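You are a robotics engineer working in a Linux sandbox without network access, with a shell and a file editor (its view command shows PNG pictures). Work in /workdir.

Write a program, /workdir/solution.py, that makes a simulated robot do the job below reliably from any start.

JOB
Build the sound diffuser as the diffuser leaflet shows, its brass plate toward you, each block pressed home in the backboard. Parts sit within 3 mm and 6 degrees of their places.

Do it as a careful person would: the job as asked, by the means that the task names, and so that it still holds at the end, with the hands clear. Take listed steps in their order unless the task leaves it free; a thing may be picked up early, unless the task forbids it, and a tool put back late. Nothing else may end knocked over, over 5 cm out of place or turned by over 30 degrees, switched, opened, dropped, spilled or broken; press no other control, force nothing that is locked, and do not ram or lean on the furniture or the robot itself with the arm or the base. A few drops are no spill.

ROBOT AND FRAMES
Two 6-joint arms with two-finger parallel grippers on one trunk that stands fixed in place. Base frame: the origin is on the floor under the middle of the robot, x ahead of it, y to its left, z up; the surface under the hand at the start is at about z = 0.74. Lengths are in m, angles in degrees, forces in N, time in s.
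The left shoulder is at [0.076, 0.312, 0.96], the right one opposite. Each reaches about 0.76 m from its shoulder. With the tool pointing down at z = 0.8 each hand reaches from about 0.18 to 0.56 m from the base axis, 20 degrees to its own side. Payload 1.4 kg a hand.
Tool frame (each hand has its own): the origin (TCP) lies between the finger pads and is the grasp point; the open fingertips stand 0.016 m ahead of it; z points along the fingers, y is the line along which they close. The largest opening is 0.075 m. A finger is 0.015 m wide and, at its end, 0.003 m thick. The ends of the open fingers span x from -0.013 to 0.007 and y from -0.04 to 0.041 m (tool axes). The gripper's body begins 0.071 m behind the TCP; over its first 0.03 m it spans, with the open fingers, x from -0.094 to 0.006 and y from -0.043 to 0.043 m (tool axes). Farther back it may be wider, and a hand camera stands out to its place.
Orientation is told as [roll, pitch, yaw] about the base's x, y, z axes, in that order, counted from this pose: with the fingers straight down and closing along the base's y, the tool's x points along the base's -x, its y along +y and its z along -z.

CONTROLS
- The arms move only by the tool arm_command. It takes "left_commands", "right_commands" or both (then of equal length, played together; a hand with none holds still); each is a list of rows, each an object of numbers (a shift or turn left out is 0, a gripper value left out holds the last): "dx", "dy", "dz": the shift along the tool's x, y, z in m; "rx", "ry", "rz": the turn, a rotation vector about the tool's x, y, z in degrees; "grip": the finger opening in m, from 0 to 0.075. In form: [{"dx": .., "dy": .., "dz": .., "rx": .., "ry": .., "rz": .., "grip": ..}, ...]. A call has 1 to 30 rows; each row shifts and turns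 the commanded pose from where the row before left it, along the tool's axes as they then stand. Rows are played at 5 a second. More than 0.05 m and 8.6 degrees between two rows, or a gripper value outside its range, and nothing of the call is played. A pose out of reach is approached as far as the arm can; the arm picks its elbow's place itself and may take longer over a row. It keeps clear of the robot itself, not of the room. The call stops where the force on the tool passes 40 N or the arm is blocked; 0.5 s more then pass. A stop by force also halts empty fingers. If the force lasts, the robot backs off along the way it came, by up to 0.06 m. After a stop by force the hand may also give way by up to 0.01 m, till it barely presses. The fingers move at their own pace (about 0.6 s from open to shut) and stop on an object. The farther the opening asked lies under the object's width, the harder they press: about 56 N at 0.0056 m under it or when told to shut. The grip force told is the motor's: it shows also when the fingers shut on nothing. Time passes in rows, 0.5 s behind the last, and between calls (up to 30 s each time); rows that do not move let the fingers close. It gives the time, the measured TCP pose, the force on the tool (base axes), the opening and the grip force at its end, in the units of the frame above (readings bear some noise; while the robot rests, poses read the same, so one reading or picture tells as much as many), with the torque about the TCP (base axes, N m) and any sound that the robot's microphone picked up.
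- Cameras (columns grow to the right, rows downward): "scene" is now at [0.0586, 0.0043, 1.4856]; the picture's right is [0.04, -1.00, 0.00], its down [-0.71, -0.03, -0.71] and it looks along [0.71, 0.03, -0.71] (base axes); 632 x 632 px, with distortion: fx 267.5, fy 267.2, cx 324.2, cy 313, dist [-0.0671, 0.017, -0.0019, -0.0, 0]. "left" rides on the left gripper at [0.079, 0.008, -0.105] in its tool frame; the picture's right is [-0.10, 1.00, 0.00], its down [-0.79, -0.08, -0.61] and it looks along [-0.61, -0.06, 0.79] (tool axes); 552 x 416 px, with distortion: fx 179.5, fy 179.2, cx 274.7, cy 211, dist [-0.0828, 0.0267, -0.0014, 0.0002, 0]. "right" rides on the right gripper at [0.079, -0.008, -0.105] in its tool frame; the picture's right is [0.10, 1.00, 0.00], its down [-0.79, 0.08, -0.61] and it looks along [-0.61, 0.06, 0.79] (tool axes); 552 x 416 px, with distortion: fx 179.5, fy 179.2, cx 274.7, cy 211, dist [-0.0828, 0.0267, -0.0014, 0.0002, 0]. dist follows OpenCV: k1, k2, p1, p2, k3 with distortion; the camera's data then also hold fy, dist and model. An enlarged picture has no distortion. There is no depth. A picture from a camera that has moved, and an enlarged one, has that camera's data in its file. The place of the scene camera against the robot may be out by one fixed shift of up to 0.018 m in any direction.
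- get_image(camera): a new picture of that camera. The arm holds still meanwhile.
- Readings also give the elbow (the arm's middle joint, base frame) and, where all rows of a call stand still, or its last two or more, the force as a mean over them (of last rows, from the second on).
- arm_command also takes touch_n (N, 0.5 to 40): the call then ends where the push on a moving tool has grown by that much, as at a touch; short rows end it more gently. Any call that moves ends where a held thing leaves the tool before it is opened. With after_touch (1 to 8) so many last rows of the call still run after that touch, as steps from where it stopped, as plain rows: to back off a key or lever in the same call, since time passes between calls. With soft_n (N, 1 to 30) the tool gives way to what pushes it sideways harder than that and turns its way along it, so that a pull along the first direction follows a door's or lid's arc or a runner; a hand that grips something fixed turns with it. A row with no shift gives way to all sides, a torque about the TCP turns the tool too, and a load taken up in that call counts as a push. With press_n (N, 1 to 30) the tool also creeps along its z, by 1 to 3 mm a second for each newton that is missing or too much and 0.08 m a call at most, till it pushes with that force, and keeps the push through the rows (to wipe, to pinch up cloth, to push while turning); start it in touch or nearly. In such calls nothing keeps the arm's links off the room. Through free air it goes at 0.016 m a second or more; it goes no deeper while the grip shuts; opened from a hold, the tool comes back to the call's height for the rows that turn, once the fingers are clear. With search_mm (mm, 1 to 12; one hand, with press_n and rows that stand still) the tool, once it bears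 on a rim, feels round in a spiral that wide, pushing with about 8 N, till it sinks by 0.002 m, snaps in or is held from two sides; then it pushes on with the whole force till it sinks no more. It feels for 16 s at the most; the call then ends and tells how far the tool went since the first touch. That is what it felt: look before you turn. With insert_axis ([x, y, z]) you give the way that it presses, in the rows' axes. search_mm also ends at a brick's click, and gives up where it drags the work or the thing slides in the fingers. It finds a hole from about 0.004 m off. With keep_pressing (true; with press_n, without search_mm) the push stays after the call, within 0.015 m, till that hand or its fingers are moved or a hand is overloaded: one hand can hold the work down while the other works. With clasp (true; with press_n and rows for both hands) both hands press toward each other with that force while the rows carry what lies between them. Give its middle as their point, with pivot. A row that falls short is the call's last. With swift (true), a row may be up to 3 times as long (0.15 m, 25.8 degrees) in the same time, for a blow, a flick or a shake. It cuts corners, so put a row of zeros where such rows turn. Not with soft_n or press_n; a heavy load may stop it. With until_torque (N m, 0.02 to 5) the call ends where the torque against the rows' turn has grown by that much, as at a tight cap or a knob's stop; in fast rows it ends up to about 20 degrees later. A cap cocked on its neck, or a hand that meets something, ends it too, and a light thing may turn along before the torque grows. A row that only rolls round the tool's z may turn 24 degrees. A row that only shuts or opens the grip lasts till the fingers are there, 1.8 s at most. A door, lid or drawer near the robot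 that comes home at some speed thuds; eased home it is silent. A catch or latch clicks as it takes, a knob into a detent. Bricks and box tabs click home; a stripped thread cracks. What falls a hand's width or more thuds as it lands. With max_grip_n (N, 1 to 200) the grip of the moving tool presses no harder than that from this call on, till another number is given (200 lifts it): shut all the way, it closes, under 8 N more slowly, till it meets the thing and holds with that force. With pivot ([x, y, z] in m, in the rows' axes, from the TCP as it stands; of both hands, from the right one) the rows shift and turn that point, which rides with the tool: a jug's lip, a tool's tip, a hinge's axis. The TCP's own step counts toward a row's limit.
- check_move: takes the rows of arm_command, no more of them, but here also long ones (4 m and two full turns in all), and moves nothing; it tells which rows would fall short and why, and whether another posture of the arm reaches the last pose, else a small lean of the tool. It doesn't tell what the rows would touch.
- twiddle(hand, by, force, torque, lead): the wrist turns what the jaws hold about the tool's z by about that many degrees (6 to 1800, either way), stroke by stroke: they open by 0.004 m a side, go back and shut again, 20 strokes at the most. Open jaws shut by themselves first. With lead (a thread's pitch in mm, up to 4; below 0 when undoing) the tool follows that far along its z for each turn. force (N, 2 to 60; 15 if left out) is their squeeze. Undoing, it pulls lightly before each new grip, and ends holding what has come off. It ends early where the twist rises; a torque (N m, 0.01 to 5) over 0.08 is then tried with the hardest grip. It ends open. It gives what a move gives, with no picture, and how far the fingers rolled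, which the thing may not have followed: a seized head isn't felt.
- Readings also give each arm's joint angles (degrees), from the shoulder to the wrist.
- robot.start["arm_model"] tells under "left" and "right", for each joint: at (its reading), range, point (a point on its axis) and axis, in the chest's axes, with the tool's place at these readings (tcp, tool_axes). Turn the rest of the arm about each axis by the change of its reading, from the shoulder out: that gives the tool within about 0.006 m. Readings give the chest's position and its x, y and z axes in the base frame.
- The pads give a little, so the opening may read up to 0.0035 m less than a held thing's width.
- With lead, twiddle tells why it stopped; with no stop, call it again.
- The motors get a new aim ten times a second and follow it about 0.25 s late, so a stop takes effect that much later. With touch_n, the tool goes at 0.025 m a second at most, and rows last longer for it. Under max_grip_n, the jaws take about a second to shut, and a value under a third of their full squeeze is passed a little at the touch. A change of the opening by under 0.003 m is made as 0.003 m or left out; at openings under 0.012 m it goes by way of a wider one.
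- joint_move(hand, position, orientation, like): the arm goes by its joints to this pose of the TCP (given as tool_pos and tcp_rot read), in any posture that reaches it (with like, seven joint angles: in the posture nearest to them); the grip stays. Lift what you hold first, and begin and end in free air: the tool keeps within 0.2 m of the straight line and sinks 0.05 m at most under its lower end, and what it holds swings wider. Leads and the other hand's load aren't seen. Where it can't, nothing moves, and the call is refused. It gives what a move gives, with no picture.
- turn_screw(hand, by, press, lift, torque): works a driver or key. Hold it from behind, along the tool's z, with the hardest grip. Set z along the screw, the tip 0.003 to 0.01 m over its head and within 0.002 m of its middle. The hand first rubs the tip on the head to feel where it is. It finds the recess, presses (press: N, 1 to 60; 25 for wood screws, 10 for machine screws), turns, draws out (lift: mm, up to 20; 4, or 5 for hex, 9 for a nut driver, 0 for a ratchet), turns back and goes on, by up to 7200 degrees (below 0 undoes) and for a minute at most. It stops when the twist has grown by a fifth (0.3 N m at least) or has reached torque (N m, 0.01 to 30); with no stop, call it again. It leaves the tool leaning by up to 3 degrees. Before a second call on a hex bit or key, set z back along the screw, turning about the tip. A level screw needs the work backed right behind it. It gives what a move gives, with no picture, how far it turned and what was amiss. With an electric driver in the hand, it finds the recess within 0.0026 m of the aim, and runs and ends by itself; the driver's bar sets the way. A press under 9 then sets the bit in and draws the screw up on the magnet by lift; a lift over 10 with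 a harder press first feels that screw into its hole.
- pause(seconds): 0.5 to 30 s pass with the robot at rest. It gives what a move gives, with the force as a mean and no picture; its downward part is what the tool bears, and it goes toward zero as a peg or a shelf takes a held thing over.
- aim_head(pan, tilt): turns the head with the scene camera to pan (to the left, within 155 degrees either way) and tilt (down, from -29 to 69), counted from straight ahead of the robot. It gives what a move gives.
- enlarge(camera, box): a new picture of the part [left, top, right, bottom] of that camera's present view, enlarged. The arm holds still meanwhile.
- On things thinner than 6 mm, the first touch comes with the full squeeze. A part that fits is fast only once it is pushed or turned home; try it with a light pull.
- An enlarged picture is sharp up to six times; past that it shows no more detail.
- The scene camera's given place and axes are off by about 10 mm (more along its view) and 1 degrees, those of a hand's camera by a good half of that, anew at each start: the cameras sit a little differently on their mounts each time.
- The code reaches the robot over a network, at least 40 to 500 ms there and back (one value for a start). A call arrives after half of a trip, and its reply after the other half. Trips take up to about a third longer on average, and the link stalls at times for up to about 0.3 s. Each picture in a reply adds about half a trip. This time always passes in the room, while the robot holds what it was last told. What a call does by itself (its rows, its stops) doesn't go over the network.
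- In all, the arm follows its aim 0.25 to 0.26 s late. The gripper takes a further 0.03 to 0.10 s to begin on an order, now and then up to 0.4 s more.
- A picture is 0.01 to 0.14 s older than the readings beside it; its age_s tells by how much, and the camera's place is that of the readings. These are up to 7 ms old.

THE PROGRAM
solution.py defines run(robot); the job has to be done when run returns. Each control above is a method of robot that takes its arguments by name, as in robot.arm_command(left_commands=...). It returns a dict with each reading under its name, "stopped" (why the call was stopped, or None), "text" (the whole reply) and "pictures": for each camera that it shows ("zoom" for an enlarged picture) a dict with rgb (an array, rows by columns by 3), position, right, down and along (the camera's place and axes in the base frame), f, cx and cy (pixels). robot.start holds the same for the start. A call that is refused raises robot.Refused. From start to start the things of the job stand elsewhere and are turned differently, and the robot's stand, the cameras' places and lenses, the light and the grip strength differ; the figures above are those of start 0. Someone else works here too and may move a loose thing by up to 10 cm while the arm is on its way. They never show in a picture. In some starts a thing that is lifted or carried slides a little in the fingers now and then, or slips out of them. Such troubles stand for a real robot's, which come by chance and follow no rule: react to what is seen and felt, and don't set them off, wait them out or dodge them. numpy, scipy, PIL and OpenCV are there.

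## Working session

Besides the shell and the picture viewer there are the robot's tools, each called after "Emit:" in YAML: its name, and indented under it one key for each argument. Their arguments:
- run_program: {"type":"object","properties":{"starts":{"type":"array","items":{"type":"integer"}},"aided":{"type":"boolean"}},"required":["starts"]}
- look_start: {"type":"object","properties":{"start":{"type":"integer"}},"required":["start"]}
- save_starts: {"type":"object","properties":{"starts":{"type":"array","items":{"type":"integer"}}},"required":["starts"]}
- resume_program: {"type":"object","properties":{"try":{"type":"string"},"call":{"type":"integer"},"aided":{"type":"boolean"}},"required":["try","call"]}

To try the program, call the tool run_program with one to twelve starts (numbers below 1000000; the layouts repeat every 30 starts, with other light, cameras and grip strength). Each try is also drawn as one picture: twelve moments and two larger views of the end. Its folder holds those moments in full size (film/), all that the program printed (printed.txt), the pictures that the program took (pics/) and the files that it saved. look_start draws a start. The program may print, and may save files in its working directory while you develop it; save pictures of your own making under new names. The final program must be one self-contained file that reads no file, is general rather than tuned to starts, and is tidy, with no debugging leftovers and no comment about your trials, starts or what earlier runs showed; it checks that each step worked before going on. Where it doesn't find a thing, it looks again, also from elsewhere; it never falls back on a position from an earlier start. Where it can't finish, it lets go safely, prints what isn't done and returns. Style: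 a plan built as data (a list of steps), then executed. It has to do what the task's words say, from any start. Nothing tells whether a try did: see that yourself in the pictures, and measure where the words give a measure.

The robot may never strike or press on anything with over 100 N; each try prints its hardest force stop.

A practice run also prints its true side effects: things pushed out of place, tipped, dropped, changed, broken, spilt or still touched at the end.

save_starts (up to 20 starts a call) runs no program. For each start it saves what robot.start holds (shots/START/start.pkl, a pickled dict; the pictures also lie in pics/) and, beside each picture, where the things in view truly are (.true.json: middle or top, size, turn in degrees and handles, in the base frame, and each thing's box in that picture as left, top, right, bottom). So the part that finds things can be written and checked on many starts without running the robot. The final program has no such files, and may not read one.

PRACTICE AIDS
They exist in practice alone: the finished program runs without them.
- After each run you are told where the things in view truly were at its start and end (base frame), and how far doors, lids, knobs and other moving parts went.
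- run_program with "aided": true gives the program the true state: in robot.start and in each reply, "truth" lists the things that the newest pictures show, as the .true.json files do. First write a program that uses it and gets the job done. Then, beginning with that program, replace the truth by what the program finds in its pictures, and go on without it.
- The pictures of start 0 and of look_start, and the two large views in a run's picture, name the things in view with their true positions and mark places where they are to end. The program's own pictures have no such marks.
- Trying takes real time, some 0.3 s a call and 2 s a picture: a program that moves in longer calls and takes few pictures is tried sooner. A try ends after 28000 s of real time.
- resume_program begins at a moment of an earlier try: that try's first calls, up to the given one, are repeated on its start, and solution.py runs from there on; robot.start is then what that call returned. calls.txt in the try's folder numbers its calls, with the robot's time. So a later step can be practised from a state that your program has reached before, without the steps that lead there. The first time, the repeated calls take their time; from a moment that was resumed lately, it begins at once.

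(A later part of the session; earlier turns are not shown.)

```bash
cd /workdir/dev; ls; wc -l p*.py tail.py; cat tail.py
```

```text
S.py
a1.py
a2.py
a3.py
a4.py
a5.py
build.sh
cand0.pkl
cand1.pkl
data.py
dd.py
e1.py
e10.py
e11.py
e12.py
e12x.py
e2.py
e3.py
e4.py
e5.py
e6.py
e7.py
e8.py
e9.py
explib.py
explib2.py
f1.py
f2.py
f2_0.txt
f2_1.txt
f3.py
found0.pkl
found1.pkl
g1.py
g2.py
g3.py
g4.py
g5.py
h1.py
k1.py
k2.py
k3.py
kin.py
mont.py
old
p1_base.py
p2_fit.py
p3_hand_vision.py
p4_survey.py
p5_arm.py
p6_plan.py
p7_a_scene.py
p7_b_planner.py
p7_c_job.py
r1.py
r2.py
r3.py
replay.py
res.pkl
show.sh
t1.py
t10.py
t11.py
t12.py
t13.py
t2.py
t3.py
t4.py
t5.py
t6.py
t7.py
t8.py
t9.py
tail.py
v021
viz.py
   243 p1_base.py
   217 p2_fit.py
   106 p3_hand_vision.py
   257 p4_survey.py
   255 p5_arm.py
   154 p6_plan.py
   213 p7_a_scene.py
   203 p7_b_planner.py
   306 p7_c_job.py
   106 tail.py
  2060 total


import pickle, time, traceback
_L = open('log.txt', 'w'); _P = []; _N = [0]; _T = [0.0]; _TRUTH = [None]
def _log(*a):
    _L.write(f'[{_N[0]:4d} {_T[0]:6.1f}] ' + ' '.join(str(np.round(x, 1)) if isinstance(x, np.ndarray) else str(x) for x in a) + '\n'); _L.flush()
_HOME = np.array([(.45,.22),(.61,-.29),(.53,-.215),(.51,.295),(.45,-.215),(.45,.145),(.53,.22),(.53,.145),(.51,-.365),(.45,-.29),(.61,.145),(.61,.22),(.61,-.215),(.53,-.29)])
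_SEEN = []; _B = [np.array([.52, -.035])]
def _odd(truth):
    j = _JOB[0]
    for t in truth:
        c = np.array(t.get('centre', [9, 9, 9]))
        if 'backboard' in t['name'] and np.linalg.norm(c[:2] - _B[0]) > .003:
            _B[0] = c[:2]; _log('ODD', t['name'], t['centre'], t['yaw'])
        if 'block' not in t['name']: continue
        if np.linalg.norm(_HOME - c[:2], axis=1).min() < .002 and t['tilt'] < 3: continue
        if any(a.held and np.linalg.norm(a.read.p - c) < .075 and t['name'].startswith(a.held.kind) for a in j.arms): continue
        if abs(c[0] - _B[0][0]) < .06 and abs(c[1] - _B[0][1]) < .1 and t['tilt'] < 3 and t['foot_top_z'][0] < .763: continue
        if any(np.linalg.norm(c - s) < .002 for s in _SEEN): continue
        _SEEN.append(c); _log('ODD', t['name'], t['centre'], 'yaw', t['yaw'], 'tilt', t['tilt'])
class _Rec:
    def __init__(s, r): s._r = r; s.start = r.start; s.Refused = r.Refused
    def __getattr__(s, name):
        def call(**kw):
            out = getattr(s._r, name)(**kw); _N[0] += 1; _T[0] = out.get('time_s', _T[0])
            if out.get('truth') and name == 'enlarge': _TRUTH[0] = out['truth']; _odd(out['truth'])
            heard = [l for l in out['text'].split('\n') if 'heard' in l]
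            if heard or out.get('stopped'): _log('   !!', name, heard, (out.get('stopped') or '').replace(' (left hand)', '').replace(' (right hand)', '')[:60])
            return out
        return call
def _wrap(cls, name, before=None, after=None):
    f = getattr(cls, name)
    def g(*a, **k):
        if before: before(*a, **k)
        t = time.process_time()
        r = f(*a, **k)
        if after: after(r, time.process_time() - t, *a, **k)
        return r
    setattr(cls, name, g)
_JOB = [None]
def _held(arm):
    if not arm.held: return ''
    j = _JOB[0].scene; b = arm.load(); loc = j.board.pose.inverse() @ b.pose
    off = min((loc.p - cell_offset(c) for c in j.design), key=lambda v: np.linalg.norm(v[:2]))
    return f'held off {np.round(off*1e3,1)} rot {np.round(np.degrees(turn_vector(loc.R)),1)} tcp-in-block {np.round(arm.held.pose.inverse().p*1e3,1)}'
_wrap(Arm, 'move', after=lambda r, dt, arm, *p, **k: _log('  move', arm.hand, len(p), 'to', p[-1].p * 1e3, 'miss', (arm.tool.p - p[-1].p) * 1e3, 'F', arm.reading('force'), 'gap', arm.gap, _held(arm)))
_wrap(Arm, 'push', after=lambda r, dt, arm, p, *f, **k: _log('  push', len(f), np.array(f[-1]), 'F', arm.reading('force'), 'T', arm.reading('ft_torque') * 10, _held(arm)))
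_wrap(Arm, 'set_grip', after=lambda r, dt, arm, g: _log('  grip', g, arm.gap, arm.reading('finger_force'), 'F', arm.reading('force')))
_M = []
def _before_move(arm, *p, **k): arm._b = arm.angles
def _after_move(r, dt, arm, *p, **k):
    _M.append(dict(n=_N[0], hand=arm.hand, before=arm._b, after=arm.angles, aimed=arm.kinematics.inverse([arm.aim], arm.angles)[0][0], held=arm.held and arm.held.kind, count=len(p), miss=arm.tool.p - p[-1].p, **k))
_wrap(Arm, 'move', _before_move, _after_move)
_R = [None]
_wrap(Scene, 'match', after=lambda r, dt, *a: _R.__setitem__(0, r))
_lh = locate_held
def locate_held(view, held, solids):
    pose, sup = _lh(view, held, solids); d = held.pose.twist_to(pose)
    if sup < .7 or np.linalg.norm(pose.inverse().p - held.pose.inverse().p) > .004 or np.linalg.norm(d[3:]) > .07: _log('    LOAD', round(sup, 2), 'tib change', (pose.inverse().p - held.pose.inverse().p) * 1e3, np.degrees(d[3:]))
    return pose, sup
def _after_look(r, dt, scene, arm, *a, **k):
    r, _R[0] = _R[0] or {}, None
    _log('  look', arm.hand, f'{dt:.1f}s sup {support_of(list(r.values())):.2f} n {sum(c for c,_ in r.values())} err', arm.error[:3] * 1e3, np.degrees(arm.error[3:]), 'low', [(b.name, c, round(s, 2)) for b, (c, s) in r.items() if c > 5 and s < .55], _held(arm))
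_wrap(Scene, 'look', after=_after_look)
def _b(b): return (b.kind[0], *np.round(b.pose.p * 1e3).astype(int).tolist(), round(np.degrees(b.pose.yaw))) if b.pose.R[2, 2] > .999 else (b.kind[0], 'FALLEN', np.round(b.middle * 1e3).astype(int).tolist(), np.round(b.pose.R[:, 2], 2).tolist())
def _t(t): return f'yaw {np.degrees(t.yaw):.0f} slant {np.degrees(np.arccos(-t.R[2, 2])):.0f} z {np.round(t.R[:, 2], 2).tolist()}'
def _take(r): return (r.arm.hand, _b(r.block), _t(r.pose @ r.grip), 'tib', r.grip.p * 1e3, 'open', r.opening, f'cost {r.cost:.1f}') if r else ('none',)
_wrap(Planner, 'take_for', after=lambda r, dt, job, *a: _log('choose', a, f'{dt:.1f}s', *_take(r)))
_wrap(Planner, 'take_to_move', after=lambda r, dt, job, b, near: _log('take_to_move', _b(b), f'{dt:.1f}s', *_take(r)))
_wrap(Scene, 'survey', after=lambda r, dt, s: _log('survey', f'{dt:.1f}s', 'board', s.board.pose.p * 1e3, round(np.degrees(s.board.pose.yaw), 1), [_b(b) for b in s.loose], 'lacking', dict(s.lacking())))
_wrap(Scene, 'examine', after=lambda r, dt, s, arm, b: _log('examine', f'{dt:.1f}s', _b(b), '->', _b(s.loose[-1]), 'KEPT' * (s.loose[-1] is b)))
_wrap(Scene, 'find_loose', before=lambda s, *a, **k: setattr(s, '_n', len(s.loose)), after=lambda r, dt, s, *a, **k: _log(' find_loose', f'{dt:.1f}s', [_b(b) for b in s.loose[s._n:]]))
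_wrap(Job, 'put_down', after=lambda r, dt, j, *a: _log('put at', _b(j.scene.loose[-1])))
_ea = edge_agreement
def _check(scene):
    global edge_agreement
    def ea(view, block, solids):
        e = _ea(view, block, solids); _log('  check', _b(block), len(e), round(float(e.mean()), 2) if len(e) else None); return e
    edge_agreement = ea
_wrap(Scene, 'check_diffuser', before=_check)
for _n in ('pick', 'lower', 'press', 'regroup', 'calibrate', 'put_down', 'drag', 'set_right', 'search_by_hand', 'give_up'):
    if hasattr(Job, _n): _wrap(Job, _n, before=lambda job, *a, _n=_n: _log(_n))
def _state():
    j = _JOB[0].scene
    return dict(n=_N[0], board=(j.board.pose.R, j.board.pose.p), tray=(j.tray.pose.R, j.tray.pose.p), seated=dict(j.board.seated), design=j.design, reference=j.reference, leaflet=j.leaflet.pose.p,
                loose=[(b.kind, b.pose.R, b.pose.p) for b in j.loose], truth=_TRUTH[0], head_error=j.head.error)
_view = Arm.view
def _view2(arm, box=HAND_BOX):
    view, read = _view(arm, box)
    if box is not HAND_BOX: return view, read
    _P.append(dict(_state(), hand=arm.hand, f=view.f, centre=view.centre, read=(read.R, read.p), error=arm.error, mount=(arm.mount.R, arm.mount.p), gap=arm.gap,
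                   held=arm.held and (arm.held.kind, arm.held.pose.R, arm.held.pose.p)))
    return view, read
Arm.view = _view2
_wrap(Job, '__init__', after=lambda r, dt, job, robot: _JOB.__setitem__(0, job))
_print = print
def print(*a):
    _print(*a); _log('PRINT', *a)
_MAIN = [run]
def run(robot):
    try:
        _MAIN[0](_Rec(robot))
    except Exception:
        _log(traceback.format_exc()); raise
    finally:
        pickle.dump(_P, open('looks.pkl', 'wb')); pickle.dump(_M, open('moves.pkl', 'wb'))
```

```bash
cd /workdir/dev; cat p1_base.py p5_arm.py
```

```text
"""Builds the sound diffuser that the leaflet shows.

The head camera reads the leaflet's plan view and finds the backboard and the blocks. From these a list of steps
is made and then worked through. Each hand is steered by its own camera: the edges of the known solids are fitted
to its pictures, which tells where the fingers and the held block truly are against the block or the socket.
"""
import copy
import functools
import itertools
from collections import Counter
from dataclasses import dataclass, replace

import cv2
import numpy as np
from scipy.optimize import linear_sum_assignment
from scipy.spatial import ConvexHull
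from scipy.spatial.transform import Rotation

cv2.setNumThreads(1)

# The kit. Lengths in m. The kinds are listed in the order of the leaflet's steps.
HEIGHTS = {"short": 0.025, "medium": 0.050, "tall": 0.075, "extra tall": 0.100}
SIDE = 0.040
WEIGHT_PER_HEIGHT = 9.5
TENON, TENON_SIDE = 0.012, 0.028
SOCKET = 0.0290
BEVEL = 0.0003
PITCH = 0.042
ROWS, COLUMNS = 3, 5
BOARD = np.array([0.154, 0.238, 0.021])
PLATE = (-0.0762, -0.0668, 0.035)
TRAY = np.array([0.274, 0.762, 0.010])
RIM = 0.009
FLOOR_Z = 0.750
TABLE_Z = 0.740
OVER_ALL = FLOOR_Z + TENON + max(HEIGHTS.values()) + 0.035

X, Y, Z = np.eye(3)
FINGERS_DOWN = np.diag([-1.0, 1.0, -1.0])


class Trouble(Exception):
    """A step did not work out; the message says how."""


# ---------------------------------------------------------------- geometry

def turn(vector):
    return Rotation.from_rotvec(vector).as_matrix()


def turn_vector(matrix):
    return Rotation.from_matrix(matrix).as_rotvec()


def unit(vector):
    return vector / np.linalg.norm(vector)


@dataclass
class Pose:
    R: np.ndarray
    p: np.ndarray

    def __matmul__(self, other):
        return Pose(self.R @ other.R, self.R @ other.p + self.p)

    def inverse(self):
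        return Pose(self.R.T, -self.R.T @ self.p)

    def apply(self, points):
        return np.asarray(points) @ self.R.T + self.p

    def shifted(self, shift):
        return Pose(self.R, self.p + shift)

    def nudged(self, twist):
        """Shifted by twist[:3] and turned about its own origin by twist[3:], both in the outer axes."""
        return Pose(turn(twist[3:]) @ self.R, self.p + twist[:3])

    def twist_to(self, other):
        return np.r_[other.p - self.p, turn_vector(other.R @ self.R.T)]

    @property
    def yaw(self):
        return float(np.arctan2(-self.R[0, 1], self.R[1, 1]))


IDENTITY = Pose(np.eye(3), np.zeros(3))


def upright(x, y, z, yaw):
    return Pose(turn(yaw * Z), np.array([x, y, z], float))


def is_flat(R):
    """Whether a box with these axes has a face level."""
    return np.abs(R[..., 2, :]).max(axis=-1) > 0.9995


def box_corners(low, high):
    return np.array(list(itertools.product(*zip(low, high))), float)


def hull_planes(points):
    """Rows [n, d] such that n . x + d <= 0 inside the convex hull of the points."""
    return np.unique(np.round(ConvexHull(points).equations, 7), axis=0)


def placed_planes(planes, pose):
    normals = planes[:, :3] @ pose.R.T
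    return np.c_[normals, planes[:, 3] - normals @ pose.p]


def box_edges(low, high):
    """Each edge as its two ends, the normals of its two faces and the way to its darker side (if known)."""
    edges = []
    for axis in range(3):
        u, v = (axis + 1) % 3, (axis + 2) % 3
        for su, sv in itertools.product((-1, 1), repeat=2):
            a, b = np.array(low, float), np.array(high, float)
            a[u] = b[u] = high[u] if su > 0 else low[u]
            a[v] = b[v] = high[v] if sv > 0 else low[v]
            edges.append([a, b, su * np.eye(3)[u], sv * np.eye(3)[v], np.zeros(3)])
    return edges


def cell_offset(cell):
    """Rows count from the back and columns from the left, as in the leaflet's view from above."""
    row, column = cell
    return np.array([((ROWS - 1) / 2 - row) * PITCH, ((COLUMNS - 1) / 2 - column) * PITCH, 0.0])


def block_extent(kind):
    """The low and high corners of a block's body as its bevelled edges show."""
    return np.array([[-SIDE / 2, -SIDE / 2, 0], [SIDE / 2, SIDE / 2, HEIGHTS[kind]]]) + [[BEVEL], [-BEVEL]]


@dataclass
class Box:
    pose: Pose
    low: np.ndarray
    high: np.ndarray

    def planes(self):
        return placed_planes(np.r_[np.c_[np.eye(3), -self.high], np.c_[-np.eye(3), self.low]], self.pose)

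    def distance(self, points):
        """How far each point is from the box; negative inside it."""
        local = (points - self.pose.p) @ self.pose.R
        beyond = np.maximum(self.low - local, local - self.high)
        return np.linalg.norm(np.maximum(beyond, 0), axis=-1) + np.minimum(beyond.max(axis=-1), 0)

    def corners(self):
        return self.pose.apply(box_corners(self.low, self.high))


class Block:
    """A block. Its pose is that of its shoulder's middle, where the tenon begins; z runs up the block."""

    def __init__(self, kind, pose):
        self.kind, self.pose, self.height = kind, pose, HEIGHTS[kind]
        self.name = f"{kind} block"
        self.doubted = self.examined = self.put_down = False

    def boxes(self):
        half = TENON_SIDE / 2
        return [Box(self.pose, *block_extent(self.kind)),
                Box(self.pose, np.array([-half, -half, -TENON]), np.array([half, half, 0]))]

    def visible_edges(self):
        return np.concatenate([box_edges(box.low, box.high) for box in self.boxes()[:1 if self.standing else 2]])

    def corners(self):
        return np.vstack([box.corners() for box in self.boxes()])

    def turned_over(self):
        """The same body with the tenon at its other end."""
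        return Block(self.kind, self.pose @ Pose(turn(np.pi * X), self.height * Z))

    @property
    def middle(self):
        return self.pose.apply(self.height / 2 * Z)

    @property
    def standing(self):
        return self.pose.R[2, 2] > 0.99


class Board:
    """The backboard and the blocks seated in it. Its pose is that of its top's middle; the plate is toward -x."""

    def __init__(self, pose, cells):
        self.pose, self.cells, self.seated = pose, list(cells), {}
        self.name, self.doubted = "backboard", False
        self.low, self.high = BOARD * [-0.5, -0.5, -1], BOARD * [0.5, 0.5, 0]

    def seat(self, cell):
        return self.pose @ Pose(np.eye(3), cell_offset(cell))

    def blocks(self):
        return [Block(kind, self.seat(cell)) for cell, kind in self.seated.items()]

    def bears(self, block):
        """Whether some part of the block is over the backboard."""
        points = self.pose.inverse().apply(block_points(block))
        return np.all(np.abs(points[:, :2]) < self.high[:2], axis=1).any()

    def boxes(self):
        return [Box(self.pose, self.low, self.high)] + [block.boxes()[0] for block in self.blocks()]

    def visible_edges(self):
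        edges = box_edges(self.low, self.high)
        near, far, half = PLATE
        for x, darker in ((near, -X), (far, X)):
            edges.append([np.array([x, -half, 0]), np.array([x, half, 0]), Z, Z, darker])
        for side in (-1, 1):
            edges.append([np.array([near, side * half, 0]), np.array([far, side * half, 0]), Z, Z, side * Y])
        for cell in self.cells:
            middle = cell_offset(cell)
            if cell in self.seated:
                edges += box_edges(*(middle + block_extent(self.seated[cell])))
                continue
            for out, along in ((X, Y), (-X, Y), (Y, X), (-Y, X)):
                rim = middle + out * SOCKET / 2
                edges.append([rim - along * SOCKET / 2, rim + along * SOCKET / 2, -out, -out, -Z - out])
        return np.array(edges)


class Tray:
    """The tray with a rim at either end. Its pose is that of its floor's middle."""

    def __init__(self, pose):
        self.pose = pose

    def boxes(self):
        x, y, z = TRAY * [0.5, 0.5, 1]
        return [Box(self.pose, np.array(low), np.array(high)) for low, high in (
            ([-x, -y, -z], [x, y, 0]), ([-x, y, -z], [x, y + RIM, RIM]), ([-x, -y - RIM, -z], [x, -y, RIM]))]

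    def visible_edges(self):
        return np.concatenate([box_edges(box.low, box.high) for box in self.boxes()])



# ---------------------------------------------------------------- the arms

JOINTS = [0, 1, 3, 4, 5, 6]
ELBOW = 2
STIFFNESS = np.array([80, 80, 80, 10, 10, 10.0])
# How far friction makes each joint trail its aim, on the way up and on the way down.
LAG = np.radians([[0.31, 1.27, 0.82, 0.98, 0.65, 0.61], [0.31, 1.43, 1.21, 0.93, 0.55, 0.56]])
HAND_BOX = [110, 45, 440, 294]
TIP_BOX = [185, 135, 365, 271]
REST = {"dz": 0.0}
MOST_ROWS = 30


def leaning(position, tilt, yaw=0.0):
    """A tool pose with the fingers pointing down and, by tilt degrees, away from the robot."""
    return Pose(turn(yaw * Z) @ turn(-np.radians(tilt) * Y) @ FINGERS_DOWN, np.array(position, float))


class Kinematics:
    """An arm's joints. Each method works on many postures or poses at once."""

    def __init__(self, model, chest):
        self.rest = np.radians(model["at"])[JOINTS]
        self.limits = np.radians(model["range"])[JOINTS]
        self.points = np.array(model["point"])[JOINTS] + chest
        self.axes = np.array(model["axis"])[JOINTS]
        self.axes /= np.linalg.norm(self.axes, axis=1, keepdims=True)
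        self.crosses = np.cross(np.eye(3), self.axes[:, None])
        self.tool = Pose(Rotation.from_matrix(np.array(model["tool_axes"]).T).as_matrix(), model["tcp"] + chest)

    def forward(self, angles):
        """The tool's axes, its position and its Jacobian."""
        change = (angles - self.rest)[..., None, None]
        turns = np.eye(3) + np.sin(change) * self.crosses + (1 - np.cos(change)) * (self.crosses @ self.crosses)
        R, p = np.tile(np.eye(3), (len(angles), 1, 1)), np.zeros((len(angles), 3))
        axes, points = np.zeros((2, len(angles), len(JOINTS), 3))
        for joint, (axis, point) in enumerate(zip(self.axes, self.points)):
            axes[:, joint], points[:, joint] = R @ axis, R @ point + p
            R = R @ turns[:, joint]
            p = points[:, joint] - R @ point
        p = R @ self.tool.p + p
        return R @ self.tool.R, p, np.concatenate([np.cross(axes, p[:, None] - points), axes], 2).transpose(0, 2, 1)

    def pose(self, angles):
        R, p, _ = self.forward(angles[None])
        return Pose(R[0], p[0])

    def inverse(self, poses, seed=np.radians([15.0, 45, 70, 40, 90, 15])):
        """Joint angles for the poses, and whether they reach them."""
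        wanted_R, wanted_p = np.array([pose.R for pose in poses]), np.array([pose.p for pose in poses])
        angles, scale = np.tile(seed, (len(poses), 1)), np.array([1, 1, 1, 0.2, 0.2, 0.2])
        for _ in range(25):
            R, p, jacobian = self.forward(angles)
            miss = np.c_[wanted_p - p, turn_vector(wanted_R @ R.transpose(0, 2, 1))] * scale
            reached = np.linalg.norm(miss, axis=1) < 5e-6
            if reached.all():
                break
            slope = (jacobian * scale[:, None]).transpose(0, 2, 1)
            step = np.linalg.solve(slope @ slope.transpose(0, 2, 1) + 2e-6 * np.eye(6), slope @ miss[..., None])[..., 0]
            angles = np.clip(angles + step / np.maximum(np.abs(step).max(axis=1, keepdims=True) / 0.3, 1),
                             *self.limits.T)
        return angles, reached


class Calibration:
    """What an arm's readings are off by: an offset of each joint, and a twist against the head camera's places."""

    SPREADS = np.r_[np.radians([0.8, 0.8, 0.8, 3, 2.5, 2.5]), 0.012, 0.01, 0.003, np.radians([0.1, 0.1, 0.4])]
    NOISE = np.r_[0.002, 0.002, 0.002, np.radians([0.4, 0.4, 0.4])]

    def __init__(self, kinematics):
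        self.kinematics, self.twist, self.doubt = copy.copy(kinematics), np.zeros(6), np.diag(self.SPREADS ** 2)

    def learn(self, angles, tool):
        """Takes in that the tool was seen at this pose with the joints read at these angles, unless that is absurd."""
        slope = np.c_[self.kinematics.forward(angles[None])[2][0], np.eye(6)]
        miss = self.kinematics.pose(angles).nudged(self.twist).twist_to(tool)
        weights = np.linalg.inv(slope @ self.doubt @ slope.T + np.diag(self.NOISE ** 2))
        if miss @ weights @ miss < 80:
            gain = self.doubt @ slope.T @ weights
            self.doubt = self.doubt - gain @ slope @ self.doubt + np.diag((0.01 * self.SPREADS) ** 2)
            self.kinematics.rest = self.kinematics.rest - gain[:6] @ miss
            self.twist = self.twist + gain[6:] @ miss

    def postures(self, poses):
        return self.kinematics.inverse([pose.nudged(-self.twist) for pose in poses])


class Arm:
    """Moves one tool to true poses: it allows for the joints' friction and for what the readings are off by."""

    def __init__(self, link, hand):
        self.link, self.hand, self.side = link, hand, 1 if hand == "left" else -1
        start = link.robot.start
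        self.kinematics = Kinematics(start["arm_model"][hand], np.array(start["chest position"]))
        self.calibration = Calibration(self.kinematics)
        self.angles, self.error = self.angles_at(self.read), np.zeros(6)
        self.aim, self.aim_checks = self.read, np.full(len(JOINTS), 4.0)
        self.given_mount = self.read.inverse() @ camera_pose(start["pictures"][hand])
        self.mount = self.given_mount
        self.held = None
        self.free = True

    def reading(self, name):
        return np.array(self.link.readings[f"{self.hand}_{name}"], float)

    @property
    def read(self):
        angles = Rotation.from_euler("xyz", self.reading("tcp_rot"), degrees=True)
        return Pose(angles.as_matrix() @ FINGERS_DOWN, self.reading("tool_pos"))

    def angles_at(self, read):
        return self.kinematics.inverse([read], np.radians(self.reading("joint angles"))[JOINTS])[0][0]

    @property
    def tool(self):
        return self.calibration.kinematics.pose(self.angles).nudged(self.error)

    @property
    def gap(self):
        return float(self.reading("finger_gap"))

    @property
    def grips_block(self):
        return abs(self.gap - SIDE) < 0.005 and self.reading("finger_force") > 10

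    def load(self, tool=None):
        """The held block where it is, or would be with the tool at that pose."""
        return Block(self.held.kind, (tool or self.tool) @ self.held.pose)

    def note_sighting(self, tool):
        if self.free:
            self.calibration.learn(self.angles, tool)
        self.error = self.calibration.kinematics.pose(self.angles).twist_to(tool)

    def forget_sighting(self):
        self.error = self.calibration.twist

    def strain(self, poses):
        """How hard each pose is to reach: 0 with the elbow well bent, infinite out of reach."""
        angles, reached = self.calibration.postures(poses)
        room = np.degrees(np.minimum(angles - self.kinematics.limits[:, 0], self.kinematics.limits[:, 1] - angles))
        bend = np.degrees(angles[:, ELBOW])
        return np.where(reached & (room.min(axis=1) > 6) & (bend > 36), (np.maximum(68 - bend, 0) / 16) ** 2, np.inf)

    def reaches(self, poses):
        return self.calibration.postures(poses)[1].all()

    def rows_to(self, angles, step):
        """The rows that take the aim to the pose that belongs to these joint angles."""
        twist = self.aim.twist_to(self.kinematics.pose(angles))
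        count = int(max(np.linalg.norm(twist[:3]) / step, np.linalg.norm(twist[3:]) / np.radians(7.0))) + 1
        rows = []
        for _ in range(count):
            local = np.r_[twist[:3] @ self.aim.R, np.degrees(twist[3:] @ self.aim.R)] / count
            rows.append(dict(zip(("dx", "dy", "dz", "rx", "ry", "rz"), local.tolist())))
            self.aim = self.aim.nudged(twist / count)
        return rows

    def move(self, *poses, step=0.03, rests=1, grip=None, free=True):
        """Goes through the poses in straight lines; each joint is led by its lag and by what the load bends it.

        A move in free air also shows where the motors truly aim; any other may end in touch. One without a rest
        at its end need not quite reach its pose.
        """
        if free and not self.free:
            self.forget_sighting()
        self.free = free
        angles, limits = self.angles, self.kinematics.limits.T + np.radians([[1], [-1]])
        aimed = self.kinematics.inverse([self.aim], angles)[0][0]
        postures, reached = self.calibration.kinematics.inverse([pose.nudged(-self.error) for pose in poses], angles)
        if rests and not reached[-1]:
            raise Trouble(f"the {self.hand} arm does not reach {poses[-1].p.round(3)}")
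        weight = WEIGHT_PER_HEIGHT * (self.held.height + TENON / 2) if self.held else 0
        bends = weight * self.kinematics.forward(postures)[2][:, 2] / STIFFNESS
        rows = []
        for wanted, bend in zip(postures, bends):
            way = wanted - angles
            moving = np.abs(way) > np.radians([0.03, 0.08, 0.08, 0.08, 0.08, 0.15])
            aimed = np.clip(bend + np.where(moving, wanted + np.where(way > 0, LAG[0], -LAG[1]),
                                            angles + 0.6 * (aimed - bend - angles)), *limits)
            rows += self.rows_to(aimed, step)
            angles = wanted
        if grip is not None:
            rows[0]["grip"] = grip
        self.link.play(self, rows + [REST] * rests)
        miss = self.kinematics.pose(wanted).twist_to(self.read)
        if free and (np.linalg.norm(miss[:3]) > 0.02 or np.linalg.norm(miss[3:]) > np.radians(7)):
            self.aim, self.aim_checks = self.kinematics.pose(aimed + self.angles - wanted), np.zeros(len(JOINTS))
            raise Trouble(f"the {self.hand} hand ended far from where it was sent")
        if free and rests:
            self.aim_checks = np.minimum(self.aim_checks + moving, 10)
            trusted = np.radians(0.4 + 2 / np.maximum(self.aim_checks, 1) ** 2)
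            miss = np.clip(self.angles - wanted, -trusted, trusted)
            self.aim = self.kinematics.pose(aimed + moving * miss / (self.aim_checks + 0.2))

    def push(self, point, *forces, step=0.015, rests=1):
        """Bears on what it touches at the point with each force in turn, by aiming the soft joints beyond it."""
        self.free = False
        jacobian = self.kinematics.forward(self.angles[None])[2][0]
        rows = []
        for force in forces:
            bend = jacobian.T @ np.r_[force, np.cross(point - self.tool.p, force)] / STIFFNESS
            lead = LAG.mean(axis=0) * np.tanh(bend / np.radians(0.3)) + (LAG[0] - LAG[1]) / 2
            rows += self.rows_to(self.angles + bend + lead, step)
        self.link.play(self, rows + [REST] * rests, may_stall=True)

    def relax(self):
        self.push(self.tool.p, np.zeros(3), step=0.03, rests=0)

    def set_grip(self, gap):
        self.link.play(self, [{"grip": gap}])

    def view(self, box=HAND_BOX):
        picture = self.link.picture(self.hand, box)
        self.angles = self.angles_at(camera_pose(picture) @ self.given_mount.inverse())
        return View(picture, self.tool, self.mount)


class Link:
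    """The robot with its two arms, its newest readings, and whether it has heard a block snap home."""

    def __init__(self, robot):
        self.robot, self.readings, self.snapped = robot, robot.start, False
        self.arms = [Arm(self, "left"), Arm(self, "right")]

    def call(self, control, **arguments):
        try:
            reply = getattr(self.robot, control)(**arguments)
        except self.robot.Refused as refusal:
            raise Trouble(f"the robot refused {control}: {refusal}") from refusal
        self.snapped |= "snap" in reply["text"]
        return reply

    def picture(self, camera, box):
        return self.call("enlarge", camera=camera, box=box)["pictures"]["zoom"]

    def play(self, arm, rows, may_stall=False):
        """Plays the rows. A stop makes the robot aim both arms at about where they are, a pose out of reach this one."""
        for first in range(0, len(rows), MOST_ROWS):
            self.readings = self.call("arm_command", **{arm.hand + "_commands": rows[first:first + MOST_ROWS]})
            arm.angles = arm.angles_at(arm.read)
            halt = self.readings["stopped"] or "out of reach" in self.readings["text"] and "sent out of reach"
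            if halt:
                for each in self.arms if self.readings["stopped"] else [arm]:
                    each.aim = each.read
                arm.aim_checks = np.zeros(len(JOINTS))
            if arm.held and not arm.grips_block:
                raise Trouble(f"the {arm.held.name} has slipped out of the {arm.hand} hand")
            if halt and may_stall:
                return
            if halt:
                raise Trouble(f"the {arm.hand} arm was {halt.split(';')[0]}")
```

```bash
cd /workdir/dev; cat p6_plan.py p7_a_scene.py
```

```text
# ---------------------------------------------------------------- room to move

OPEN, WIDE_OPEN = 0.052, 0.074
CLEAR = 0.014
TILTS = (20, 25, 30, 35, 40, 45, 50, 55)
MOST_SLANT = 56
ROBOT_BODY = Box(IDENTITY, np.array([0, -0.7, 0]), np.array([0.195, 0.7, 0.855]))


def skin(sections, step):
    """Points on the surface of a solid that is given as rectangular sections along z."""
    points = []
    for near, far in zip(sections, sections[1:]):
        for z, x0, y0, x1, y1 in np.linspace(near, far, int(abs(far[0] - near[0]) / step) + 2):
            xs, ys = (np.linspace(a, b, int((b - a) / step) + 2) for a, b in ((x0, x1), (y0, y1)))
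            points += [(x, y, z) for x in xs for y in (y0, y1)] + [(x, y, z) for x in (x0, x1) for y in ys[1:-1]]
    return np.array(points)


@functools.lru_cache
def gripper_points(gap, side):
    """Points on the gripper and its camera, in the tool's axes."""
    left, right, body = gripper_parts(gap)
    camera = np.array([[-0.097, 0.086, -0.014, 0.091, 0.014], [-0.1145, 0.068, -0.014, 0.104, 0.014],
                       [-0.132, 0.081, -0.014, 0.087, 0.014]])
    stalk = np.array([[-0.112, 0.0, -0.008, 0.075, 0.008], [-0.13, 0.0, -0.008, 0.075, 0.008]])
    return np.vstack([skin(left, 0.006), skin(right, 0.006), skin(body, 0.02),
                      np.vstack([skin(camera, 0.007), skin(stalk, 0.012)]) + side * 0.008 * Y])


def block_points(block):
    return np.vstack([box.pose.apply(skin(np.array([[z, *box.low[:2], *box.high[:2]] for z in (box.low[2], box.high[2])]),
                                          0.01)) for box in block.boxes()])


class Relief:
    """How high the things on the table stand at each spot, each of them grown by a margin."""

    ORIGIN, STEP, SHAPE = np.array([0.1, -0.7]), 0.001, (800, 1400)

    def __init__(self, boxes, margin):
        self.heights = np.full(self.SHAPE, TABLE_Z + margin, np.float32)
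        grown = [Box(box.pose, box.low - margin, box.high + margin).corners() for box in boxes]
        for corners in sorted(grown, key=lambda corners: corners[:, 2].max()):
            outline = cv2.convexHull(self.spots(corners)[:, ::-1].astype(np.int32))
            cv2.fillConvexPoly(self.heights, outline, float(corners[:, 2].max()))

    def spots(self, points):
        return np.round((points[..., :2] - self.ORIGIN) / self.STEP).astype(int)

    def under(self, points):
        spots = np.clip(self.spots(points), 0, np.array(self.SHAPE) - 1)
        return self.heights[spots[..., 0], spots[..., 1]]

    def lift(self, points):
        """How far the points have to be raised to be clear; negative where there is room to spare."""
        return float((self.under(points) - points[:, 2]).max())


def route(start, goal, points, relief, lowest=0.0):
    """Tool poses from the start up, over all that is in the way of the points, to a pose straight above the goal."""
    twist = start.twist_to(goal)
    count = int(max(np.linalg.norm(twist[:2]) / 0.008, np.linalg.norm(twist[3:]) / np.radians(3))) + 1
    poses = [start.nudged(twist * k / count) for k in range(count + 1)]
    heights = np.array([max(pose.p[2] + relief.lift(pose.apply(points)), lowest) for pose in poses])
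    heights[[0, -1]] = np.maximum(heights[[0, -1]], [start.p[2], goal.p[2]])
    corners = [0]
    while corners[-1] < count:
        slopes = (heights[corners[-1] + 1:] - heights[corners[-1]]) / np.arange(1, count - corners[-1] + 1)
        corners.append(corners[-1] + 1 + np.nonzero(slopes > slopes.max() - 1e-5)[0][-1])
    heights = np.interp(np.arange(count + 1), corners, heights[corners])
    return [poses[k].shifted((heights[k] - poses[k].p[2]) * Z) for k in sorted({*corners, *range(0, count, 12)})]


def top_grips(kind):
    """Tool poses, in a block's axes, that hold it by its top; and what each costs, for upright and deep is best."""
    depths = (0.002, 0.010) if HEIGHTS[kind] > 0.03 else (0.002,)
    options = list(itertools.product(TILTS, depths))
    return ([leaning([-0.005, 0, HEIGHTS[kind] - depth], tilt) for tilt, depth in options],
            np.array([((tilt - 20) / 10) ** 2 - 100 * depth for tilt, depth in options]))


def side_grips(kind):
    """Tool poses, in a block's axes, that hold it from any direction at either end or the middle; and their costs."""
    height = HEIGHTS[kind]
    options = list(itertools.product(range(-175, 180, 10), {0.0125, height / 2, height - 0.0125}, (0.007, 0.013)))
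    return ([leaning([0, 0, along], tilt) @ Pose(np.eye(3), -back * Z) for tilt, along, back in options],
            np.array([200 * back + 10 * (height - along) for _, along, back in options]))


def slant(tool):
    """By how many degrees the fingers do not point straight down."""
    return np.degrees(np.arccos(np.clip(-tool.R[2, 2], -1, 1)))


def awkwardness(tool):
    return (slant(tool) / 45) ** 4 + 0.7 * tool.yaw ** 2


def grounded(kind, pose):
    return pose.shifted(-Block(kind, pose).corners()[:, 2].min() * Z)


def ways_to_rest(kind, attitudes):
    """How a block rests on the origin in each attitude, how it may be let go so as to settle like that, and the cost."""
    most = 0.6 * np.arctan(TENON_SIDE / 2 / (TENON + 0.45 * HEIGHTS[kind]))
    for attitude, share in itertools.product(attitudes, (0, -0.5, 0.5, -1, 1)):
        rest = grounded(kind, Pose(attitude, -attitude[:, 2] * HEIGHTS[kind] / 2))
        yield rest, grounded(kind, Pose(turn(share * most * attitude[:, 1]), np.zeros(3)) @ rest), 3 * share ** 2


def squared_up(held):
    """The pose of a block in the tool's axes after the fingers have shut on it: they turn it and centre it."""
    R = turn(np.cross(held.R[:, 1], Y))
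    R = turn(np.cross(R @ held.R[:, 1], Y)) @ R
    return Pose(R @ held.R, R @ held.p * [1, 0, 1])


def quarter_turns(pose, count):
    return pose @ upright(0, 0, 0, count * np.pi / 2)


class Room:
    """Rates tool poses among a set of obstacles."""

    MARGINS = ((0.005, 0.0), (0.003, 1.0), (0.001, 4.0), (-0.001, 12.0))

    def __init__(self, boxes):
        self.wide = Relief(boxes, CLEAR)
        self.tight = [Relief(boxes, margin) for margin, _ in self.MARGINS]

    def crowding(self, points):
        for relief, (_, cost) in zip(self.tight, self.MARGINS):
            if relief.lift(points) <= 0:
                return cost
        return np.inf

    def costs(self, arm, kind, pairs, opening=OPEN):
        """What it costs to bring the open tool straight down to a block and take that up, or the reverse.

        Each pair is the block's pose and the tool's pose in the block's axes.
        """
        gripper, body = gripper_points(opening, arm.side), block_points(Block(kind, IDENTITY))
        tools = [pose @ grip for pose, grip in pairs]
        costs = np.array([self.crowding(tool.apply(gripper)) for tool in tools])
        fine = np.nonzero(np.isfinite(costs))[0]
        if len(fine):
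            lifts = [max(self.wide.lift(np.vstack([tools[k].apply(gripper), pairs[k][0].apply(body)])), 0.03)
                     for k in fine]
            strain = arm.strain([tools[k] for k in fine] + [tools[k].shifted(z * Z) for k, z in zip(fine, lifts)])
            costs[fine] += strain[:len(fine)] + 0.5 * strain[len(fine):]
        return costs


# ---------------------------------------------------------------- what is where

WORK_MIDDLE = np.array([0.55, 0.0, FLOOR_Z])


class Scene:
    """The design and the things on the table, as the cameras have shown them."""

    def __init__(self, link):
        self.head, self.arms = Head(link), link.arms
        self.design, self.board, self.tray, self.leaflet, self.loose = {}, None, None, None, []
        self.reference = None

    def bodies(self, without=None):
        return [body for body in [self.board, self.tray] + self.loose if body and body is not without]

    def obstacles(self, without=None):
        fixed = [ROBOT_BODY, self.leaflet] if self.leaflet else [ROBOT_BODY]
        return fixed + [box for body in self.bodies(without) for box in body.boxes()]

    def with_only(self, block):
        """The scene as it would be without the other loose blocks."""
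        scene = copy.copy(self)
        scene.loose = [block]
        return scene

    def lacking(self):
        """How many blocks of each kind the design needs beyond those that are seated, held or found."""
        known = list(self.board.seated.values()) + [block.kind for block in self.loose]
        known += [arm.held.kind for arm in self.arms if arm.held]
        return Counter(self.design.values()) - Counter(known)

    def read_leaflet(self):
        for pan, tilt in ((0, 55), (25, 45), (-25, 45)):
            self.head.aim(pan, tilt)
            view = self.head.view(WORK_MIDDLE @ turn(-np.radians(pan) * Z), 0.62)
            found = read_plan_view(view)
            if found:
                foot = view.ground_point(found[1][2:].mean(axis=0), TABLE_Z + 0.02)
                closer = read_plan_view(self.head.view(foot + 0.04 * Z, 0.16))
                if closer and closer[0] == found[0]:
                    self.design = closer[0]
                    self.leaflet = Box(upright(*foot, 0), np.array([0, -0.1, -0.02]), np.array([0.1, 0.3, 0.25]))
                    return self.head.aim(0, 55) if pan else None
        raise Trouble("the leaflet's view from above was not found")

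    def find_board(self, view):
        board = Board(IDENTITY, self.design)
        board.seated = self.board.seated if self.board else {}
        searches = [(WORK_MIDDLE + (BOARD[2] + 0.001) * Z, (0.2, 0.3), np.radians(yaws))
                    for yaws in (range(-12, 13, 4), range(-44, 45, 4))]
        if self.board:
            searches.insert(0, (self.board.pose.p, 0.012, [self.board.pose.yaw]))
        for middle, reach, yaws in searches:
            pose_search(view, board, [], [upright(*middle, yaw) for yaw in yaws], grid(reach, 0.004))
            rig = view.rig
            if support_of(fit(view, FIXED if self.board else spread(0, 0.012, 0, 0), [(board, spread(0.01, 0, 0, 2))],
                              lambda: solids_of([board]), narrowing(3))) > 0.6:
                self.board = board
                return
            view.rig = rig
        raise Trouble("the backboard was not found with its plate toward the robot")

    def find_tray(self, view):
        """Finds the tray round the backboard; the two together also tell how the head camera sits."""
        self.tray = Tray(IDENTITY)
        poses = [upright(*self.board.pose.p[:2], FLOOR_Z, self.board.pose.yaw + yaw) for yaw in np.radians(range(-12, 13))]
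        pose_search(view, self.tray, solids_of([self.board]), poses, grid((0.1, 0.26), 0.004))
        bodies = self.bodies()
        fit(view, spread(0.01, 0.012, 1, 0), [(body, spread(0.02, 0, 0, 3)) for body in bodies],
            lambda: solids_of(bodies), narrowing(3))
        self.head.note_sighting(view)

    def hands(self):
        """The solids of the grippers and of what they hold."""
        return ([solid for arm in self.arms for solid in gripper_solids(arm.tool, arm.gap)]
                + solids_of([arm.load() for arm in self.arms if arm.held]))

    def near_tray(self, points):
        area = Box(self.tray.pose, np.array([-0.4, -0.5, -1]), np.array([0.2, 0.5, 1]))
        return (area.distance(points) < 0) & (self.leaflet.distance(points) > 0.015)

    def in_sockets(self, kind):
        """The ways in which a block of the kind could stand in a free socket."""
        return [Block(kind, self.board.seat(cell).shifted(height * Z)) for cell in self.design
                if cell not in self.board.seated for height in (0.001, 0.005, 0.009)]

    def find_loose(self, views, attitudes=ATTITUDES, like=None):
        """Adds the lacking blocks that the views show, or only one that is about where the given block was."""
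        def within(points):
            return np.linalg.norm(points - like.middle, axis=-1) < 0.07 if like else self.near_tray(points)

        found = True
        while found and self.lacking():
            wanted, candidates = Counter([like.kind]) if like else self.lacking(), []
            for view in views:
                search = Search(view, self.bodies(), self.hands(), self.reference)
                blocks = [search.near(like)] if like else []
                for kind, count in wanted.items():
                    blocks += [*search.candidates(kind, attitudes, within, 20 + 4 * count), *self.in_sockets(kind)]
                candidates += [(block, search) for block in blocks]
            found = best_blocks(candidates, wanted, self.obstacles())
            self.loose += found
            if like:
                break

    def still_there(self, view, block):
        """Whether the head's picture shows the block where it was, or cannot tell."""
        around, twin = solids_of(self.bodies(without=block)) + self.hands(), Block(block.kind, block.pose)
        (count, support), = fit(view, FIXED, [(twin, spread(0.003, 0, 0, 3))], lambda: around + solids_of([twin]),
                                narrowing(2))
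        return not block.doubted and (count < 8 or support > 0.65)

    def survey(self):
        """Finds the backboard and the loose blocks, with both hands out of the head's view."""
        view = self.head.view(WORK_MIDDLE, 0.62)
        self.find_board(view)
        if not self.tray:
            self.find_tray(view)
            self.reference = board_colour(view, self.board, solids_of(self.bodies()))
            self.find_loose([view], UPRIGHT)
            for block in self.loose:
                block.examined = True
        else:
            self.loose = [block for block in self.loose if self.still_there(view, block)]
        for back in (0, 0.24):
            if self.lacking():
                self.find_loose([self.head.view(self.tray.pose.apply([-back, aside, 0]), 0.32) for aside in (0.24, -0.24)])

    def check_diffuser(self):
        view = self.head.view(self.board.pose.p + 0.03 * Z, 0.2)
        self.find_board(view)
        blocks = self.board.blocks()
        for (row, column), block in zip(self.board.seated, blocks):
            edges = edge_agreement(view, block, solids_of(other for other in blocks if other is not block))
            if len(edges) >= 10 and edges.mean() < 0.35:
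                raise Trouble(f"the {block.name} of row {row + 1}, column {column + 1} does not show in its place")

    def seen_by_hand(self, arm, view):
        """All that can hide an edge from the hand's camera."""
        held = [arm.load(view.rig)] if arm.held else []
        return solids_of([self.board] + self.loose + held) + gripper_solids(view.rig, arm.gap)

    def match(self, arm, view, wide):
        """Moves the view's rig and the loose blocks to where the picture shows them; tells how each body agrees."""
        bodies, solids = [self.board] + self.loose, functools.partial(self.seen_by_hand, arm, view)
        starts, guess = [body.pose for body in bodies], view.rig
        movers = [(self.board, FIXED)] + [
            (block, spread(0.002, 0, 0, 1.5) if is_flat(block.pose.R) else spread(0.003, 0.003, 3, 3))
            for block in self.loose]
        tries = []
        for reach, rolls, count in ((2.5, (0,), 1), (11, (-6, -3, 0, 3, 6), 3))[wide:]:
            view.rig = guess
            for rig in swing_search(view, bodies, solids(), reach, rolls)[:count]:
                view.rig = rig
                results = fit(view, spread(0.012, 0.012, 3, 3), movers, solids, narrowing(10))
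                tries.append((support_of(results), view.rig, [body.pose for body in bodies], results))
                for body, pose in zip(bodies, starts):
                    body.pose = pose
            support, view.rig, poses, results = max(tries, key=lambda entry: entry[0])
            if support > 0.62:
                break
        if support < 0.5:
            view.rig = guess
            raise Trouble(f"the {arm.hand} hand's picture does not show the things where they were")
        results = dict(zip(bodies, results))
        for body, pose in zip(bodies, poses):
            if results[body][1] > 0.55:
                body.pose = pose
            elif results[body][0] >= 10 and body is not self.board:
                results[body] = max(results[body], look_nearby(view, body, solids), key=lambda result: result[1])
        return results

    def place_hand(self, arm, view, target, wide):
        """Matches the hand's picture, and makes sure that the target and all that shows well are where they were."""
        for wide in (False, True)[wide:]:
            astray = [body for body, (count, support) in self.match(arm, view, wide).items()
                      if (count >= 10 and support < 0.45 if body is target else count >= 20 and support < 0.35
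                          and not body.doubted)]
            if not astray:
                return
        astray[0].doubted = True
        raise Trouble(f"the {astray[0].name} is not where it was")

    def check_load(self, arm, view):
        """Corrects how the block lies in the fingers."""
        around = solids_of([self.board] + self.loose) + gripper_solids(view.rig, arm.gap)
        pose, support = locate_held(view, arm.held, around)
        arm.held.doubted = support < 0.4
        if support > 0.5:
            arm.held.pose = pose

    def look(self, arm, target=None, wide=False):
        """Corrects the tool's pose, the things near it and the held block from a picture of the hand's camera."""
        view = arm.view()
        solids = self.seen_by_hand(arm, view)
        if target or sum(len(edge_points(view, body, solids)) for body in [self.board] + self.loose) > 60:
            self.place_hand(arm, view, target, wide)
            arm.note_sighting(view.rig)
        if arm.held:
            self.check_load(arm, view)
        return view

    def examine(self, arm, block):
        """Finds the block anew with the hand's camera, which shows better than the head's how it lies."""
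        self.loose.remove(block)
        count = len(self.loose)
        self.find_loose([self.look(arm)], like=block)
        if len(self.loose) == count:
            self.loose.append(block)
        self.loose[-1].examined, self.loose[-1].put_down = True, block.put_down
```

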